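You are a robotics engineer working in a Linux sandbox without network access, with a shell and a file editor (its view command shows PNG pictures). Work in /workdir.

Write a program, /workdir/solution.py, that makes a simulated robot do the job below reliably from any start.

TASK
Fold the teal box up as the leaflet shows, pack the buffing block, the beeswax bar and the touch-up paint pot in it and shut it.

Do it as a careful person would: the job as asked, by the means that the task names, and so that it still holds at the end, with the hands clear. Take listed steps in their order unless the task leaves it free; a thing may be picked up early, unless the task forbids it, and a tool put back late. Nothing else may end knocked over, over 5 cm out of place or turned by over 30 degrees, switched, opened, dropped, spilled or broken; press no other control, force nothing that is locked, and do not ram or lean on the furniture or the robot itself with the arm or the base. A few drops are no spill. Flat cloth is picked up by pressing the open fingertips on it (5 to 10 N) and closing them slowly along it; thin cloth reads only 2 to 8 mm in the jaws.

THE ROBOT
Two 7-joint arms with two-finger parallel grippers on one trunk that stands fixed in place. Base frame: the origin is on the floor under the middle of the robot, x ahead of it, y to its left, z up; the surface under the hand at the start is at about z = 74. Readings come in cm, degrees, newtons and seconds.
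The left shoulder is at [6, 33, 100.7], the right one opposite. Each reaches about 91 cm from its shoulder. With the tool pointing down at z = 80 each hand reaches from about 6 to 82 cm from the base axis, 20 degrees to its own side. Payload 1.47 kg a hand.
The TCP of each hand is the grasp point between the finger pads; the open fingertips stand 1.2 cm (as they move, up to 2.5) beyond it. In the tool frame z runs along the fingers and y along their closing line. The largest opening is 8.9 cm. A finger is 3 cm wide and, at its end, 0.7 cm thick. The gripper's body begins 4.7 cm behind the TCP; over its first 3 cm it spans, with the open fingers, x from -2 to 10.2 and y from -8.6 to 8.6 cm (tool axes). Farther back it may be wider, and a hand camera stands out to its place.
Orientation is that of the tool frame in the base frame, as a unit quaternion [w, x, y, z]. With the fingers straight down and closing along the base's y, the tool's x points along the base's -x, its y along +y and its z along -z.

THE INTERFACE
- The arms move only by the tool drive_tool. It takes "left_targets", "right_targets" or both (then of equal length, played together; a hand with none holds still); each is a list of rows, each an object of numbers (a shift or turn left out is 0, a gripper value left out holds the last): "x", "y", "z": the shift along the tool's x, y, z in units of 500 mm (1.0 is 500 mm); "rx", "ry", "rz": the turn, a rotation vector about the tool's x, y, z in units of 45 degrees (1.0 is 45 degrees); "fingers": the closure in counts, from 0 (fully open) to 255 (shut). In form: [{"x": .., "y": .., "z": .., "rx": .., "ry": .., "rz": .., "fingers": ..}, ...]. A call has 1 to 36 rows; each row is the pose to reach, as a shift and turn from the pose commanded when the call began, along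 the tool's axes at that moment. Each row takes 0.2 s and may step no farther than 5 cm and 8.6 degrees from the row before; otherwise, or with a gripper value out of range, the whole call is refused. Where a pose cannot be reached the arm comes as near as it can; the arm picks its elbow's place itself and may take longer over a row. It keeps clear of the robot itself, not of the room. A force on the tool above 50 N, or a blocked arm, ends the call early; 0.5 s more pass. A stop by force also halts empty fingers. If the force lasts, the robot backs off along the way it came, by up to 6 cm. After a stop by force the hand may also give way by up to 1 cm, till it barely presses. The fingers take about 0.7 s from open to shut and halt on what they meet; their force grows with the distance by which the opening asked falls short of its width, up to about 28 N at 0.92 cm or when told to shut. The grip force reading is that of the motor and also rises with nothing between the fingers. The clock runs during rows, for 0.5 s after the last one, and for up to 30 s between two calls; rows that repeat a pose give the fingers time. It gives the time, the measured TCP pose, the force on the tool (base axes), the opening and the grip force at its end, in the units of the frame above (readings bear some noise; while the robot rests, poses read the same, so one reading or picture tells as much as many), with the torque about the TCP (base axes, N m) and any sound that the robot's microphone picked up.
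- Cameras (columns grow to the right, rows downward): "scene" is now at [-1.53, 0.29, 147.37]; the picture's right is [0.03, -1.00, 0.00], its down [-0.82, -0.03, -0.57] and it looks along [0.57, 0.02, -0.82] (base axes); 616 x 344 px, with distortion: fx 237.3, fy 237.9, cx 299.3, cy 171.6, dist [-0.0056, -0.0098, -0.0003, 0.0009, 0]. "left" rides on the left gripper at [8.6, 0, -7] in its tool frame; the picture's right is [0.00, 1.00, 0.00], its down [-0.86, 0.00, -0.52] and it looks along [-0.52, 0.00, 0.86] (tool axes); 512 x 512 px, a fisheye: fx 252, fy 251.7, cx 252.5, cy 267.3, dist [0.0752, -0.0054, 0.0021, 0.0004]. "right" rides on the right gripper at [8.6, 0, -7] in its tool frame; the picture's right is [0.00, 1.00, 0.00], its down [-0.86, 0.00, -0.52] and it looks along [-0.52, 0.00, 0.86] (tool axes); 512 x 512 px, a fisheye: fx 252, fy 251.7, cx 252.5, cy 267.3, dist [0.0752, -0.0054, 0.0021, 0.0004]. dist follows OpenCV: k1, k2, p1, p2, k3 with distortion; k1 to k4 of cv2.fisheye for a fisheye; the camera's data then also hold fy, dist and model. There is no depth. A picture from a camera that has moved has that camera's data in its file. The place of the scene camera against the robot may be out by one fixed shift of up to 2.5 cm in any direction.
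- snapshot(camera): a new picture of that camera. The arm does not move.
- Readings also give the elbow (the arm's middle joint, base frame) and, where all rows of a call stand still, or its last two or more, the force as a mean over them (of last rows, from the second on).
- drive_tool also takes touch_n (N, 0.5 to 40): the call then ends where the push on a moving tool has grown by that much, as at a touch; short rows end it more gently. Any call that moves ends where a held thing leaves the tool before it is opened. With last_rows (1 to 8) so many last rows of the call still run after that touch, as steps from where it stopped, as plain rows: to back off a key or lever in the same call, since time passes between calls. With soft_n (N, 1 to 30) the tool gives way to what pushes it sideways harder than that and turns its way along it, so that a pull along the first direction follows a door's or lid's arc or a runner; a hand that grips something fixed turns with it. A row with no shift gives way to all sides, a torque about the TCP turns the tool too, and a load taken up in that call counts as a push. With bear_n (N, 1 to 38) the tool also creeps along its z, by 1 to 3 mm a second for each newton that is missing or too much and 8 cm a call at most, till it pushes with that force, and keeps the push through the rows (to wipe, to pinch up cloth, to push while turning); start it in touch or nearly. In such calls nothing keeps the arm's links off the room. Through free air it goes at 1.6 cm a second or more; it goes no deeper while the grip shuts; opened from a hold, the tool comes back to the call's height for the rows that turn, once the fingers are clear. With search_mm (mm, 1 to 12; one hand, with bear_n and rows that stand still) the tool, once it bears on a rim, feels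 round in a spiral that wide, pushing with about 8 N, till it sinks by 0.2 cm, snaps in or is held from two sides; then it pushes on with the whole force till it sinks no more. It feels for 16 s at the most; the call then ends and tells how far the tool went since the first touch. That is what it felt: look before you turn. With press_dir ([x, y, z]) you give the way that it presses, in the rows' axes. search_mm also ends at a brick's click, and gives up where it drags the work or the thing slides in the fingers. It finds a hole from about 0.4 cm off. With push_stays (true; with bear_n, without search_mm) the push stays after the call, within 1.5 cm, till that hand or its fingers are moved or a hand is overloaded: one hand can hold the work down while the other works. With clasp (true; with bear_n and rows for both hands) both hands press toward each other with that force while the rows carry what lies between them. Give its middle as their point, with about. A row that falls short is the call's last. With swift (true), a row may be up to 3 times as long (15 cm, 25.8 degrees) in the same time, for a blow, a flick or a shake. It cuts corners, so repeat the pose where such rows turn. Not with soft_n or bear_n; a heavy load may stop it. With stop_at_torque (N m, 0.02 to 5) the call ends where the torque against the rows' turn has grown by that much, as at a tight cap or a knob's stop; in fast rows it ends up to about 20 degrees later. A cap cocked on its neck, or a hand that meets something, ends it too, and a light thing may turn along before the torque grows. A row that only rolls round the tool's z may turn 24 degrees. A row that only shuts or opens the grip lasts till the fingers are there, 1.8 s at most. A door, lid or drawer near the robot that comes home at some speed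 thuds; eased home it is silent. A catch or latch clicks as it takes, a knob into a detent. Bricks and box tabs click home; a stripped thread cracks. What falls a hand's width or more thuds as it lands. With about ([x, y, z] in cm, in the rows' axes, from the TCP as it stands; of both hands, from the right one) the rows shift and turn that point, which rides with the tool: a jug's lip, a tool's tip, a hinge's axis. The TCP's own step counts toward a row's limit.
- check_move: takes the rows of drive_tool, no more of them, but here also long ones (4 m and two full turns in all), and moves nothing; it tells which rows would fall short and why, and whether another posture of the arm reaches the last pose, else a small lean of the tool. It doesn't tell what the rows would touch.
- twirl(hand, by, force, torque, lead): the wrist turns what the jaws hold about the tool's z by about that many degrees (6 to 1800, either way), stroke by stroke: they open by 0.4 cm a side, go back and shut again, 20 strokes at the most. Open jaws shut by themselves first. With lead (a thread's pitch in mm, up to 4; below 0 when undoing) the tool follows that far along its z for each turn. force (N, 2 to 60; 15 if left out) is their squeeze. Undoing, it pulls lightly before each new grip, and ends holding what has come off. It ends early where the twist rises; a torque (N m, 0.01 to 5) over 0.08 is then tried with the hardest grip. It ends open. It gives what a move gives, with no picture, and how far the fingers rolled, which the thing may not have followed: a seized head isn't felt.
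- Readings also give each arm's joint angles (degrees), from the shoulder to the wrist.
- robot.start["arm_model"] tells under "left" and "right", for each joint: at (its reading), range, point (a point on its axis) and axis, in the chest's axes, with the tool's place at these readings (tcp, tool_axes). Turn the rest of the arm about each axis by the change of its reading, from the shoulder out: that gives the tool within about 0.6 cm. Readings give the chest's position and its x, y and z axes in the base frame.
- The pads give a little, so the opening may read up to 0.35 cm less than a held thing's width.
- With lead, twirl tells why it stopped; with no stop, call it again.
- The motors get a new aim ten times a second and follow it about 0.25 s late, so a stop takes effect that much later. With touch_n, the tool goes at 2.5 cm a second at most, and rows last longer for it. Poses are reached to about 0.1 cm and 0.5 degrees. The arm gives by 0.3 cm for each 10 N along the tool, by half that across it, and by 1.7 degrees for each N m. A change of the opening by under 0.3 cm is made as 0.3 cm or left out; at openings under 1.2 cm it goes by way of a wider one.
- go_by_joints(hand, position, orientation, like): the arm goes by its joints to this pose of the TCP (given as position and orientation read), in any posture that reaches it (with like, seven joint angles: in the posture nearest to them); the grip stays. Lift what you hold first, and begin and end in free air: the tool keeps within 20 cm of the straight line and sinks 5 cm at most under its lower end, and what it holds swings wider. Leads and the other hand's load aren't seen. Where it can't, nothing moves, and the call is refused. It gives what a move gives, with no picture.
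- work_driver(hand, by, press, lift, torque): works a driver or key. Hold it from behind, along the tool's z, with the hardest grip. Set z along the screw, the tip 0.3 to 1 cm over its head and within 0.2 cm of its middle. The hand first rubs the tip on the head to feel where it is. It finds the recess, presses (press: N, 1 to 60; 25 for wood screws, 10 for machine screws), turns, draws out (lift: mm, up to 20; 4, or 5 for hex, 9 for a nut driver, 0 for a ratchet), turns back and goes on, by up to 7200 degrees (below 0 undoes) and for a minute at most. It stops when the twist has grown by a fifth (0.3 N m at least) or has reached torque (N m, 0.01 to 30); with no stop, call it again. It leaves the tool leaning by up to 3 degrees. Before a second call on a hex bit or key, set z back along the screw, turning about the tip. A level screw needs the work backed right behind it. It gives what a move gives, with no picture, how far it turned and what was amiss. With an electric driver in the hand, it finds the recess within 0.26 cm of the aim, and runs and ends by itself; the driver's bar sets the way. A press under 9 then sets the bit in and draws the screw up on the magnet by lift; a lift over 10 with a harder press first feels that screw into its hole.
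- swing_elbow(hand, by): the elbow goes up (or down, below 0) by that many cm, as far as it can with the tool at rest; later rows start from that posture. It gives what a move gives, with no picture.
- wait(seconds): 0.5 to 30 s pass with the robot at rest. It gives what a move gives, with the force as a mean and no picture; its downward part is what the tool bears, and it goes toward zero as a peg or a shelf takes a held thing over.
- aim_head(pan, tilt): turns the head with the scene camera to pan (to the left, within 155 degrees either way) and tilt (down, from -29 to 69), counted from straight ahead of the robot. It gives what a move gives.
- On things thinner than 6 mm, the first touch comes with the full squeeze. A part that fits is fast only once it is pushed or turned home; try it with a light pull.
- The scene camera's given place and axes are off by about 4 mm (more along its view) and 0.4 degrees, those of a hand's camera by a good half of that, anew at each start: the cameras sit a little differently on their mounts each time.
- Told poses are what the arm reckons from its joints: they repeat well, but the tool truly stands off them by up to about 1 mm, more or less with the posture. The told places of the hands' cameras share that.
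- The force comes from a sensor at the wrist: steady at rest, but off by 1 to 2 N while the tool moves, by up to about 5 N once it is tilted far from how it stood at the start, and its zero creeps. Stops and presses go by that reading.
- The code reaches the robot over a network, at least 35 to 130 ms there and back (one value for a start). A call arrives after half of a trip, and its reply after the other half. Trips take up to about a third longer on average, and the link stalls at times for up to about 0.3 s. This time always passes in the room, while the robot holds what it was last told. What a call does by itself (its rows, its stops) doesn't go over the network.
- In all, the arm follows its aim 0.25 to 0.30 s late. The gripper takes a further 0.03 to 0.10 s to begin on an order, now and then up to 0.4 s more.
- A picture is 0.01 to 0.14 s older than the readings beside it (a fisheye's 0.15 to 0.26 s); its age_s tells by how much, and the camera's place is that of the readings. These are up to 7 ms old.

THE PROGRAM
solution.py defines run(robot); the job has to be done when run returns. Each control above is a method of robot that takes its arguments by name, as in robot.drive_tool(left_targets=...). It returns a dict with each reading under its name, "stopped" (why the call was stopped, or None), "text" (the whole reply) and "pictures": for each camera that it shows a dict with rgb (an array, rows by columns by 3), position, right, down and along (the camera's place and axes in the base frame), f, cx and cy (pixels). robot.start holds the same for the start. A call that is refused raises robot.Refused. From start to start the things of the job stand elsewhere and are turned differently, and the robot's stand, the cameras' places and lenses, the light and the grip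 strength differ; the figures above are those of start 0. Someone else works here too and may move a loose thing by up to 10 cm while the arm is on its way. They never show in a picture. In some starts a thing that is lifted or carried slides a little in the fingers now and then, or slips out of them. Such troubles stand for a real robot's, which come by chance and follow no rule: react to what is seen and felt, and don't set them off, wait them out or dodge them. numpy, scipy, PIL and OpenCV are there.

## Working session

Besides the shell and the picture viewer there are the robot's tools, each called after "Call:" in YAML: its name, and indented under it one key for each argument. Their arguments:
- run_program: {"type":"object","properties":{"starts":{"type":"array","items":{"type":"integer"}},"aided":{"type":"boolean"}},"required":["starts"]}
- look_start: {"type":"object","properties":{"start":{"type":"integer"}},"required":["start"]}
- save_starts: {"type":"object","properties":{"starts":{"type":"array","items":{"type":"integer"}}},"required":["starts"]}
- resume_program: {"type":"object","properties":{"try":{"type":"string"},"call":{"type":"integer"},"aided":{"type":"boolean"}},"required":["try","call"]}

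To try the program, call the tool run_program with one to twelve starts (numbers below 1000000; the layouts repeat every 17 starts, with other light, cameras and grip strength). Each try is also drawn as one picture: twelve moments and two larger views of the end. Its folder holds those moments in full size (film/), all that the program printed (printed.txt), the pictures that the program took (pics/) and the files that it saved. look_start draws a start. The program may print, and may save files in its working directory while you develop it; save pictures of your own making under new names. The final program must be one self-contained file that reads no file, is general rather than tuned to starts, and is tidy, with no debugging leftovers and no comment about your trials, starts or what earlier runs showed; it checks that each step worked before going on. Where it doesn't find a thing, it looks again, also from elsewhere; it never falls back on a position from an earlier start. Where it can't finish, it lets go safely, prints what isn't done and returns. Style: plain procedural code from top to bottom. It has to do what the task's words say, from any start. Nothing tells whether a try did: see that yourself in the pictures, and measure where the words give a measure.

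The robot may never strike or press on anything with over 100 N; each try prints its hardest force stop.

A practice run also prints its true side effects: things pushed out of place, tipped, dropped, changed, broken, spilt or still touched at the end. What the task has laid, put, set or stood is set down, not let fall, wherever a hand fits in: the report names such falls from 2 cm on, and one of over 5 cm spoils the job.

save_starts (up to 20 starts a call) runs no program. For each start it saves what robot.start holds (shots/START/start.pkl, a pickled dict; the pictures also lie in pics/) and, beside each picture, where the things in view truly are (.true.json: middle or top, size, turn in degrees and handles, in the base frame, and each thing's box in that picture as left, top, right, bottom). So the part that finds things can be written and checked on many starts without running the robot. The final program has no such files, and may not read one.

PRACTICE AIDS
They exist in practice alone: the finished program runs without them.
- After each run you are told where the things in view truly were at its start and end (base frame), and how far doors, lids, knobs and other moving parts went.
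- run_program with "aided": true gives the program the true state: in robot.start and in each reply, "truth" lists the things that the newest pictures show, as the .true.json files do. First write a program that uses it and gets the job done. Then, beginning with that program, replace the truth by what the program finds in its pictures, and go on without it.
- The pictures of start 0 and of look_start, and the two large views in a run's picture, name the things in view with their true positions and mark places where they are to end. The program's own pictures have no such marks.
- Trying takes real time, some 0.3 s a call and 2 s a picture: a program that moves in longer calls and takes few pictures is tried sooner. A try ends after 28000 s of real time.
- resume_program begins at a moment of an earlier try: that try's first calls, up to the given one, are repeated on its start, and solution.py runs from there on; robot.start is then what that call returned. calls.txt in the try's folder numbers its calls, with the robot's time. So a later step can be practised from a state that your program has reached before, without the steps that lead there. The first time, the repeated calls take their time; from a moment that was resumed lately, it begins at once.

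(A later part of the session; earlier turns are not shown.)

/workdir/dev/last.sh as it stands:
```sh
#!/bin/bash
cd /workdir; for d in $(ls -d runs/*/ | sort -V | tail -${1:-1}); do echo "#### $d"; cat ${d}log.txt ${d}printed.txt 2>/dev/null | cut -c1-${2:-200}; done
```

```bash
cd /workdir; dev/last.sh 4 170
```

```text
#### runs/072_start2/
  7 found 1.00 (46.2,14.0,18.7) off=(-0.2,-0.2,0.1),0.3,t0
    room 24.5 82.5 -6.4 {'bar': '(59.0,-14.4,95.5)', 'ock': '(50.9,-14.4,86.0)', 'pot': '(67.0,-14.4,0.0)'}
 21 calib 0.98 (0.19,0.06,-0.60,-0.20,-0.38,0.20) (0.07,-0.12,-0.13,0.18,0.11,0.21)
== 23 survey( (46,14,18) elbow=-38
 32 found 1.00 (46.5,16.2,18.3)
 41 found 1.00 (44.2,16.0,-50.1)
 49 found 0.99 (42.8,16.1,-82.1)
== 49 lay_bla (43,16,-82) elbow=-40
 66 look 0.98 LS~91/91 LF~-27/-27 LB~-25/-27 LS=91 LF=-27 LB=-27
== 66 crease( (43,16,-82)
 82 look 0.98 RS~88/90 RF~-22/-23 RB~-20/-23 RS=90 RF=-23 RB=-23
== 82 crease( (43,16,-81)
100 look 0.98 LF~91/91 LB~92/91 LS~94/92 LF=91 LB=91 off=(0.2,-0.0,0.1),0.6,t0
== 100 fold_ea (43,16,-82)
118 look 0.97 RF~89/89 RB~92/91 RS~88/90 RF=89 RB=91
== 118 fold_ea (43,16,-81)
134 look 0.94 FW~-1/0 WT~3/5 IW~2/-1 WT=5
149 look 0.87 FW~21/23 WT~7/8 IW~5/0 FW=23 WT=8
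== 149 raise_f (41,16,-81)
179 look 0.98 FW~86/90 FW=90 WT=79 IW=100 off=(0.2,-0.1,0.1),0.9,t0
183 look 0.98 
   ! 185 heard: click, click (-0,-0,0) (-0,0,-0)
== 185 lock_fr (40,16,-81)
195 look 0.83  WT=84 IW=95
214 look 0.82 LW~104/103 LW=103
== 214 move_bo (35,16,-82)
231 look 0.83 RW~103/103 RW=103
== 231 crease( (35,16,-81)
241 look 0.99 
== 241 move_bo (40,16,0)
260 look 0.93 FL~69/59 FL=59 off=(0.0,-0.2,0.2),0.6,t0
== 260 crease( (40,16,-1)
275 look 0.96 BW~43/43 LID~7/8 FL~62/59 BW=43 LID=8 LW=94
== 275 raise_b (40,16,-1)
278 find buffing block (50.9,-14.6,84.5) true (50.9,-14.7,75.9,-95.0,0.0)
294 look 0.99 
   packed ock(-3,2,181) true ock(-3,2,1) pot(27,-31,2) bar(19,-31,2)
297 find touch-up paint pot (66.8,-14.8,0.0) true (66.9,-14.8,76.1,-90.0,0.0)
313 look 0.96 
   packed pot(4,2,1) ock(-3,2,0) true ock(-3,2,1) pot(4,2,2) bar(19,-31,2)
316 find beeswax bar (58.9,-14.7,95.5) true (58.9,-14.8,75.9,-84.0,0.0)
332 look 0.98 
   packed bar(1,-3,179) pot(4,2,1) ock(-3,2,-1) true ock(-3,2,1) pot(4,2,2) bar(1,-3,1)
== 332 pack_go (40,16,-1)
   ! 344 stopped in row 3 (right hand): the held thing left the tool;  (-0,1,0) (-1,-2,2)
356 look 0.99 BW~85/88 LID~91/94 FL~89/86 BW=88 LID=94 FL=86
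== 356 shut_bo (40,16,-1)
#### runs/072_start5/
  7 found 1.00 (51.8,8.6,-82.3) off=(-0.2,0.1,0.1),0.3,t0
    room 29.5 90.5 -4.2 {'ock': '(54.9,-27.0,154.5)', 'bar': '(57.7,-19.5,164.5)', 'pot': '(60.6,-12.2,0.0)'}
 20 calib 0.98 (-0.12,0.36,-0.29,0.03,-0.33,0.55) (-0.17,0.30,0.13,0.02,-0.04,-0.13) off=(-0.0,0.2,0.1),0.5,t0
== 22 survey( (52,9,-83)
 31 found 0.99 (47.5,14.0,-85.6)
 39 found 0.98 (45.6,15.8,-86.8)
== 39 lay_bla (46,16,-87)
 57 look 0.97 LS~92/91 LF~-29/-28 LB~-28/-28 LS=91 LF=-28 LB=-28
== 57 crease( (46,16,-86)
 74 look 0.96 RS~91/89 RF~-19/-19 RB~-18/-19 RS=89 RF=-19 RB=-19 off=(0.0,0.1,0.2),1.0,t0
== 74 crease( (45,16,-86)
 92 look 0.97 LF~87/88 LB~91/90 LS~95/92 LF=88 LB=90
== 92 fold_ea (45,16,-86)
110 look 0.93 RF~86/88 RB~94/91 RS~90/90 RF=88 RB=91 off=(-0.1,0.0,0.1),1.0,t0
== 110 fold_ea (45,16,-86)
125 look 0.90 FW~-5/0 WT~6/3 IW~2/-1 WT=3 off=(-0.0,0.0,0.1),1.0,t0
140 look 0.83 FW~17/23 WT~6/7 IW~2/0 FW=23 WT=7 off=(-0.0,-0.0,0.1),1.0,t0
155 look 0.83 FW~18/26 WT~6/7 IW~2/1 FW=26 off=(0.0,0.0,0.1),1.0,t0
== 155 raise_f (44,16,-86)
   ! 177 heard: click, click (-3,1,34) (1,0,0)
185 look 0.97 FW~88/90 RF=90 FW=90 WT=82 IW=97
189 look 0.95 
== 189 lock_fr (43,16,-86)
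200 look 0.77 
218 look 0.76 LW~108/103 LW=103
== 218 move_bo (35,16,-82)
236 look 0.76 RW~19/21 RW=21
252 look 0.75 RW~104/103 RW=103
== 252 crease( (34,16,-81)
263 look 0.89  WT=84 off=(0.0,0.2,0.2),0.6,t0
== 263 move_bo (41,16,0)
281 look 0.92 FL~59/59 FL=59
== 281 crease( (41,16,0)
296 look 0.96 BW~39/43 LID~12/8 FL~62/60 IW=94 BW=43 LID=8 LW=94 off=(0.1,0.2,0.1),-0.3,t0
== 296 raise_b (41,16,0)
299 find buffing block (55.0,-26.9,154.5) true (55.2,-26.8,75.9,-26.0,0.0)
315 look 0.98  off=(0.0,0.2,0.1),-0.2,t0
   packed ock(-3,2,-1) true ock(-3,3,1) pot(20,-28,2) bar(17,-35,2)
318 find touch-up paint pot (60.6,-12.0,0.0) true (60.8,-11.9,76.1,-21.0,0.0)
334 look 0.96  off=(0.0,0.3,0.1),-0.2,t0
   packed pot(4,2,-0) ock(-3,2,-1) true ock(-3,3,1) pot(4,3,2) bar(17,-35,2)
337 find beeswax bar (57.7,-19.4,164.5) true (58.0,-19.4,75.9,-15.0,0.0)
353 look 0.95  off=(0.0,0.2,0.1),-0.2,t0
   packed bar(1,-3,-1) pot(4,2,-0) ock(-3,3,4) true ock(-3,3,1) pot(4,3,2) bar(1,-2,1)
== 353 pack_go (41,16,0)
376 look 0.99 BW~87/87 LID~90/92 FL~89/87 BW=87 LID=92 FL=87
== 376 shut_bo (41,15,0)
#### runs/072_start6/
  7 found 1.00 (45.9,11.6,-82.9)
    room 19.0 79.5 -8.6 {'bar': '(39.5,-18.6,81.0)', 'ock': '(47.1,-20.7,70.0)', 'pot': '(31.9,-16.6,0.0)'}
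 21 calib 1.00 (-0.13,0.15,0.02,-0.15,0.11,0.21) (-0.06,0.06,-0.14,-0.10,-0.24,-0.00)
== 23 survey( (46,12,-83)
 31 found 1.00 (44.3,14.7,-85.7)
 39 found 1.00 (43.4,16.0,-86.9) off=(-0.2,-0.1,0.1),-0.1,t0
== 39 lay_bla (43,16,-87)
 55 look 1.00 LS~90/90 LF~-24/-25 LB~-23/-25 LS=90 LF=-25 LB=-25
== 55 crease( (43,16,-87)
 71 look 1.00 RS~91/91 RF~-28/-28 RB~-27/-28 RS=91 RF=-28 RB=-28
== 71 crease( (43,16,-86)
 89 look 1.00 LF~89/89 LB~92/91 LS~92/91 LF=89 LB=91
== 89 fold_ea (44,16,-86)
106 look 0.99 RF~90/90 RB~94/91 RS~92/92 RF=90 RB=91
== 106 fold_ea (43,16,-86)
121 look 0.96 FW~21/22 WT~7/10 IW~6/0 FW=22 WT=10
== 121 raise_f (43,16,-86)
150 look 0.99 FW~88/90 FW=90 WT=79 IW=100
154 look 0.97 
   ! 156 heard: click, click (-0,0,-0) (-0,0,-0)
== 156 lock_fr (43,16,-86)
166 look 0.98  WT=84 IW=95
184 look 0.98 LW~105/103 LW=103
== 184 move_bo (35,16,-82)
201 look 0.98 RW~103/103 RW=103
== 201 crease( (35,16,-82)
211 look 0.98 
== 211 move_bo (40,16,-0)
228 look 0.96 FL~67/60 FL=60
== 228 crease( (40,16,-1)
243 look 0.98 BW~41/42 LID~9/8 FL~64/61 BW=42 LID=8 LW=94
== 243 raise_b (40,16,0)
246 find buffing block (47.4,-20.8,70.0) true (47.4,-20.8,75.9,70.0,0.0)
262 look 0.98 
   packed ock(-3,3,-1) true ock(-3,2,1) pot(-8,-33,2) bar(-0,-35,2)
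   ! 263 the right forearm leant on something, up to 17 N | stopped in row 13 (right hand): the arm was blocked (forearm on something outside);  (-0,0,-0) (0,1,0)
packing the touch-up paint pot: a hand met something
   ! 264 the right forearm leant on something, up to 62 N | hardest press of base, trunk or arm so far: 61 N | stopped in row 2 (right hand): the arm was blocked (forearm
FAILED 264 Trouble('a hand met something') ['pack_goods', 'g', 'see_packed', 'g', 'look', 'raise_hands', 'g', 'move']
[[-40.5, -26.0, 23.6, 137.1, 22.2, 72.6, 62.6], [41.7, -24.1, -5.5, 149.8, -1.8, 54.3, 47.3]]
#### runs/072_start7/
  7 found 0.99 (46.4,4.8,86.7) off=(-0.2,-0.3,0.1),0.3,t0
    room 18.5 75.5 -9.5 {'pot': '(42.2,-28.9,0.0)', 'bar': '(36.6,-23.3,50.5)', 'ock': '(31.1,-17.5,39.5)'}
 21 calib 0.98 (0.05,-0.17,0.24,-0.25,0.10,0.14) (-0.06,-0.21,0.06,-0.04,-0.21,-0.06)
== 23 survey( (47,5,87) elbow=-41
 31 found 0.95 (47.5,13.4,87.7)
 39 found 0.93 (47.7,15.6,88.3)
 47 found 1.00 (52.7,14.1,42.0)
 56 found 1.00 (44.3,12.9,-49.9)
 64 found 1.00 (42.4,16.2,-82.2)
== 64 lay_bla (42,16,-82)
 80 look 0.98 LS~90/90 LF~-23/-25 LB~-23/-25 LS=90 LF=-25 LB=-25
== 80 crease( (43,16,-82)
 96 look 0.98 RS~89/90 RF~-24/-24 RB~-22/-24 RS=90 RF=-24 RB=-24
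== 96 crease( (43,16,-82)
115 look 0.99 LF~88/89 LB~91/91 LS~97/91 LF=89 LB=91
== 115 fold_ea (42,16,-82)
132 look 0.98 RF~90/90 RB~96/92 RS~90/91 RF=90 RB=92
== 132 fold_ea (42,16,-82)
146 look 0.99 FW~-3/0 WT~5/3 IW~4/-1 WT=3
160 look 0.89 FW~21/23 WT~7/7 IW~5/0 FW=23 WT=7
== 160 raise_f (42,16,-81)
189 look 1.00 FW~87/90 FW=90 WT=79 IW=100
193 look 0.99 
   ! 195 heard: click, click (0,-0,-1) (0,1,0)
== 195 lock_fr (41,16,-81)
205 look 0.99  WT=83 IW=96
224 look 0.98 LW~103/103 LW=103
== 224 move_bo (35,16,-81)
240 look 0.98 RW~103/103 RW=103
== 240 crease( (35,16,-81)
251 look 1.00 
== 251 move_bo (40,16,0)
269 look 0.99 FL~64/61 FL=61
== 269 crease( (40,16,-0)
284 look 0.98 BW~9/6 LID~30/32 FL~70/64 BW=6 LID=32 LW=100 FL=64
299 look 0.95 BW~28/21 LID~23/32 FL~93/87 BW=21 FL=87
== 299 raise_b (40,16,0)
302 find buffing block (31.2,-17.7,39.5) true (31.2,-17.7,75.9,-140.0,0.0)
318 look 0.88 
   packed ock(-3,2,-1) true ock(-3,2,1) pot(2,-45,2) bar(-3,-40,2)
322 find touch-up paint pot (42.4,-29.0,0.0) true (42.4,-29.1,76.1,-135.0,0.0)
338 look 0.87 
   packed pot(4,2,-0) ock(-3,2,1) true ock(-3,2,1) pot(4,2,2) bar(-3,-40,2)
341 find beeswax bar (36.8,-23.4,50.5) true (36.8,-23.4,75.9,-129.0,0.0)
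357 look 0.90 
   packed bar(1,-3,1) pot(4,2,-0) ock(-3,3,3) true ock(-3,3,1) pot(4,2,2) bar(1,-3,1)
== 357 pack_go (40,16,0) elbow=-39
381 look 0.97 BW~26/28 LID~74/73 FL~86/87 LB=165 RB=167 BW=28 LID=73 LW=103
404 look 0.98 BW~22/23 LID~73/72 FL~86/87 LB=103 RB=103 BW=23
427 look 0.97 BW~23/24 LID~72/72 FL~87/87
451 look 0.98 BW~23/24 LID~72/72 FL~87/87
FAILED 451 Trouble('the lid does not stay shut') ['shut_box']
[[-18.9, -25.8, 31.7, 139.5, 28.0, 63.7, 87.5], [27.9, -6.9, 10.5, 127.6, 13.5, 52.0, 120.8]]
```

```bash
cd /workdir; ls; ls src dev; wc src/*
```

```text
dev
pics
runs
shots
solution.py
src
start0
dev:
cam.py
e.py
e_pinch.py
e_shut.py
kin.py
last.sh
lib0.py
lib1.py
mk.sh
mk2.py
mont.py
ov.py
st.py
st2.py
st3.py
sub.py
t_box.py
t_close.py
t_goods.py
t_kin.py
t_look.py
t_room.py
top.py
wrap.py
x_pinch.py

src:
a_head.py
b_move.py
c_goods.py
c_look.py
c_see.py
d_place.py
e_fold.py
f_pack.py
g_run.py
   80   438  2884 src/a_head.py
  131   773  6202 src/b_move.py
   45   450  2831 src/c_goods.py
   88   456  3673 src/c_look.py
  188  1132  9219 src/c_see.py
   90   625  4640 src/d_place.py
  259  1594 11628 src/e_fold.py
  165  1010  7432 src/f_pack.py
   46   186  1718 src/g_run.py
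 1092  6664 50227 total
```

```bash
cd /workdir; cat src/a_head* src/b_move*
```

```text
"""Fold the teal mailer box, pack the three goods in it and shut it.

Lengths are in cm and angles in degrees. The box frame has its origin on the table
under the middle of the box's base, x along the front wall to the right and y toward the lid.
"""
import re

import cv2
import numpy as np
from scipy.optimize import least_squares
from scipy.spatial.transform import Rotation

HANDS = ('left', 'right')
SIDE = {'left': -1, 'right': 1}
OTHER = {'left': 'right', 'right': 'left'}
ELBOW_OUT = {'left': 20, 'right': 0}
CARD = 0.3
BOARD = 0.9
MIDDLE = np.array([0, 6.25, 0])

# The right half of the flat blank: parent panel, a point of the crease, the way outward, outline.
HALF_BLANK = {
    'base': (None, (0, 0), (0, 1), [(8.65, -7.4), (8.65, 7.4)]),
    'front wall': ('base', (0, -7.4), (0, -1), [(8.65, -12.2), (8.65, -7.4)]),
    'wall top': ('front wall', (0, -12.2), (0, -1), [(8.2, -12.87), (8.2, -12.2)]),
    'inner wall': ('wall top', (0, -12.87), (0, -1), [(8.2, -17.5), (8.2, -12.87)]),
    'back wall': ('base', (0, 7.4), (0, 1), [(8.65, 7.4), (8.65, 12.2)]),
    'lid': ('back wall', (0, 12.2), (0, 1), [(8.2, 12.2), (8.2, 26.05)]),
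    'flap': ('lid', (0, 26.05), (0, 1), [(7.7, 26.05), (6.6, 30)]),
    '* side': ('base', (8.65, 0), (1, 0), [(8.65, -7.07), (13.45, -7.07), (13.45, 7.07), (8.65, 7.07)]),
    '* front ear': ('* side', (0, -7.07), (0, -1),
                    [(8.9, -12.95), (12.4, -12.95), (13.3, -11.5), (13.3, -7.07), (8.9, -7.07)]),
    '* back ear': ('* side', (0, 7.07), (0, 1), [(8.9, 7.07), (13.3, 7.07), (13.3, 11), (12.4, 12.5), (8.9, 12.5)]),
    '* wing': ('lid', (8.2, 0), (1, 0),
               [(8.2, 12.45), (9, 12.8), (10.3, 13.9), (11.4, 15.3), (12.2, 16.9), (12.2, 23.7), (8.2, 25.3)]),
}

# Length, width and height of each good, and its place in the box.
GOODS = {
    'buffing block': (6.8, 4.2, 2.0, (-3.2, 2.4)),
    'touch-up paint pot': (4.2, 4.2, 2.5, (4.0, 2.4)),
    'beeswax bar': (7.0, 3.2, 2.0, (1.2, -2.7)),
}

# What the program knows: the robot's last reply, the poses commanded, the box and its creases.
now = {}


class Trouble(Exception):
    """A step did not work."""


def cos(degrees):
    return np.cos(np.radians(degrees))


def sin(degrees):
    return np.sin(np.radians(degrees))


def wrap(degrees, period=360):
    return (degrees + period / 2) % period - period / 2


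def turn(vector):
    """Rotation matrix of a rotation vector in degrees."""
    return Rotation.from_rotvec(vector, degrees=True).as_matrix()


def to_base(points, place=None):
    """Points of the box frame in the base frame; place is the box's x, y and yaw."""
    x, y, yaw = now['box'] if place is None else place
    return np.asarray(points, float) @ turn([0, 0, yaw]).T + [x, y, now['table']]


def to_box(points):
    x, y, yaw = now['box']
    return (np.asarray(points, float) - [x, y, now['table']]) @ turn([0, 0, yaw])


# ---------------------------------------------------------------- moving
# A pose is [x, y, z, heading, lean x, lean y, gap] in the base frame: the place of the TCP, the way the
# camera sticks out, how far the hand leans over from upright, and the opening of the fingers.

def attitude(pose):
    return turn([-pose[5], pose[4], 0]) @ turn([0, 0, pose[3]]) @ np.diag([1, -1, -1])


def measured(hand):
    reply = now['reply']
    rotation = Rotation.from_quat(np.roll(reply[hand + '_orientation'], -1)).as_matrix()
    up = -rotation[:, 2]
    level = np.hypot(up[0], up[1]) + 1e-9
    lean = up[:2] / level * np.degrees(np.arctan2(level, up[2]))
    ahead = turn([lean[1], -lean[0], 0]) @ rotation[:, 0]
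    heading = np.degrees(np.arctan2(ahead[1], ahead[0]))
    return np.array([*reply[hand + '_position'], heading, *lean, now['pose'][hand][6]])


def finger_reach(gap):
    """How far the fingertips stand beyond the TCP."""
    return np.sqrt(30.25 - (gap / 2 - 0.8) ** 2) - 2.941


def tip(x, y, z, heading, lean=(0, 0), gap=0.0, spot=(0, 0), place=None):
    """The pose that puts the fingertips, or a spot beside their middle, on a point of the box frame."""
    yaw = (now['box'] if place is None else place)[2]
    pose = np.array([0, 0, 0, wrap(heading + yaw), *(turn([0, 0, yaw])[:2, :2] @ lean), gap])
    pose[:3] = to_base([x, y, z], place) - attitude(pose) @ [*spot, finger_reach(gap)]
    return pose


def felt_tip(hand):
    """Where the fingertips are, in the box frame."""
    pose = measured(hand)
    return to_box(pose[:3] + attitude(pose)[:, 2] * finger_reach(opening(hand)))


def felt_force(hand):
    return np.array(now['reply'][hand + '_wrist_force']) @ turn([0, 0, now['box'][2]])


def opening(hand):
    return now['reply'][hand + '_opening']


def shifted(hand, x=0.0, y=0.0, z=0.0, gap=None):
    """The commanded pose, shifted along the box's axes."""
    pose = now['pose'][hand].copy()
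    pose[:3] += turn([0, 0, now['box'][2]]) @ [x, y, z]
    pose[6] = pose[6] if gap is None else gap
    return pose


def row(start, pose):
    axes = attitude(start)
    shift = (pose[:3] - start[:3]) @ axes / 50
    twist = Rotation.from_matrix(axes.T @ attitude(pose)).as_rotvec(degrees=True) / 45
    values = [*shift, *twist, np.clip(255 * (1 - pose[6] / 8.87), 0, 255)]
    return dict(zip(('x', 'y', 'z', 'rx', 'ry', 'rz', 'fingers'), map(float, values)))


def move(paths, step=4.0, **options):
    """Take one hand or both through their lists of poses, by at most step cm a row.
    Tells whether they got to the end, which they do not if a touch was asked for and felt."""
    rows = {hand: [] for hand in paths}
    for poses in zip(*paths.values()):
        starts = [(rows[hand] or [now['pose'][hand]])[-1] for hand in paths]
        count = max(max(np.linalg.norm(way[:3]) / step, (abs(way[3]) + np.linalg.norm(way[4:6])) / 8, 1)
                    for way in np.subtract(poses, starts))
        for hand, start, pose in zip(paths, starts, poses):
            rows[hand] += list(np.linspace([*start[:6], pose[6]], pose, int(np.ceil(count)) + 1)[1:])
    while any(rows.values()):
        targets = {hand + '_targets': [row(now['pose'][hand], pose) for pose in rows[hand][:36]] for hand in paths}
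        reply = now['reply'] = now['robot'].drive_tool(**targets, **options)
        now['clicks'] += reply['text'].count('click')
        for hand in paths:
            now['pose'][hand] = rows[hand][:36][-1]
        if 'out of reach' in reply['text']:
            now['pose'].update({hand: measured(hand) for hand in paths})
            raise Trouble('a pose is out of reach')
        if reply['stopped']:
            intended, now['pose'] = now['pose'], {hand: measured(hand) for hand in HANDS}
            let_go = re.search(r'row (\d+).*left the tool', reply['text'])
            if let_go:
                # Card slipping off the fingers stops the call and relaxes both arms, so both take up their poses again.
                rest = {hand: rows[hand][int(let_go[1]) - 1:] for hand in paths}
                count = max(map(len, rest.values()))
                return move({hand: rest.get(hand, [intended[hand]] * count) for hand in HANDS}, step, **options)
            if 'touch_n' in options:
                return False
            raise Trouble('a hand met something')
        rows = {hand: rows[hand][36:] for hand in paths}
    return True


def pause(seconds):
    now['reply'] = now['robot'].wait(seconds=seconds)


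def take_posture(hand, pose):
    """Go to a pose by the joints, with the elbow up, clear of the other arm, and the wrist far from its limits."""
    swing = SIDE[hand] * np.degrees(np.arctan2(pose[1] + 33 * SIDE[hand], pose[0] - 6))
    now['reply'] = now['robot'].go_by_joints(
        hand=hand, position=pose[:3].tolist(),
        orientation=np.roll(Rotation.from_matrix(attitude(pose)).as_quat(), 1).tolist(),
        like=[float(swing - ELBOW_OUT[hand]), 5, ELBOW_OUT[hand], 110, 0, 65, float(swing - SIDE[hand] * pose[3])])
    now['pose'][hand] = measured(hand)


def raise_hands(height):
    """Let go of what the fingers hold, and lift the fingertips straight up to at least that height."""
    holding = [hand for hand in HANDS if opening(hand) > now['pose'][hand][6] + 0.15]
    if holding:
        move({hand: [shifted(hand, gap=min(opening(hand) + 2.5, 8.87))] * 3 for hand in holding})
    tips = {hand: to_box(pose[:3] + attitude(pose)[:, 2] * finger_reach(pose[6])) for hand, pose in now['pose'].items()}
    move({hand: [shifted(hand, z=height - tips[hand][2])] for hand in HANDS if tips[hand][2] < height - 1}, step=3)


def hold_down(hand, x, y, heading, lean, force=28):
    """Press the card onto the table with the shut fingers, braced against a push from the side they lean away from."""
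    move({hand: [tip(x, y, z, heading, lean) for z in (12, 1.2)]})
    wanted = felt_force(hand) + force * np.array([*np.sign(lean) * 0.2, 1])
    for _ in range(7):
        excess = felt_force(hand) - wanted
        if np.abs(excess).max() < 2.5:
            break
        move({hand: [shifted(hand, *excess * 0.045)]}, step=0.4)
    if excess[2] < -force / 2:
        raise Trouble('there is nothing to press on')
```

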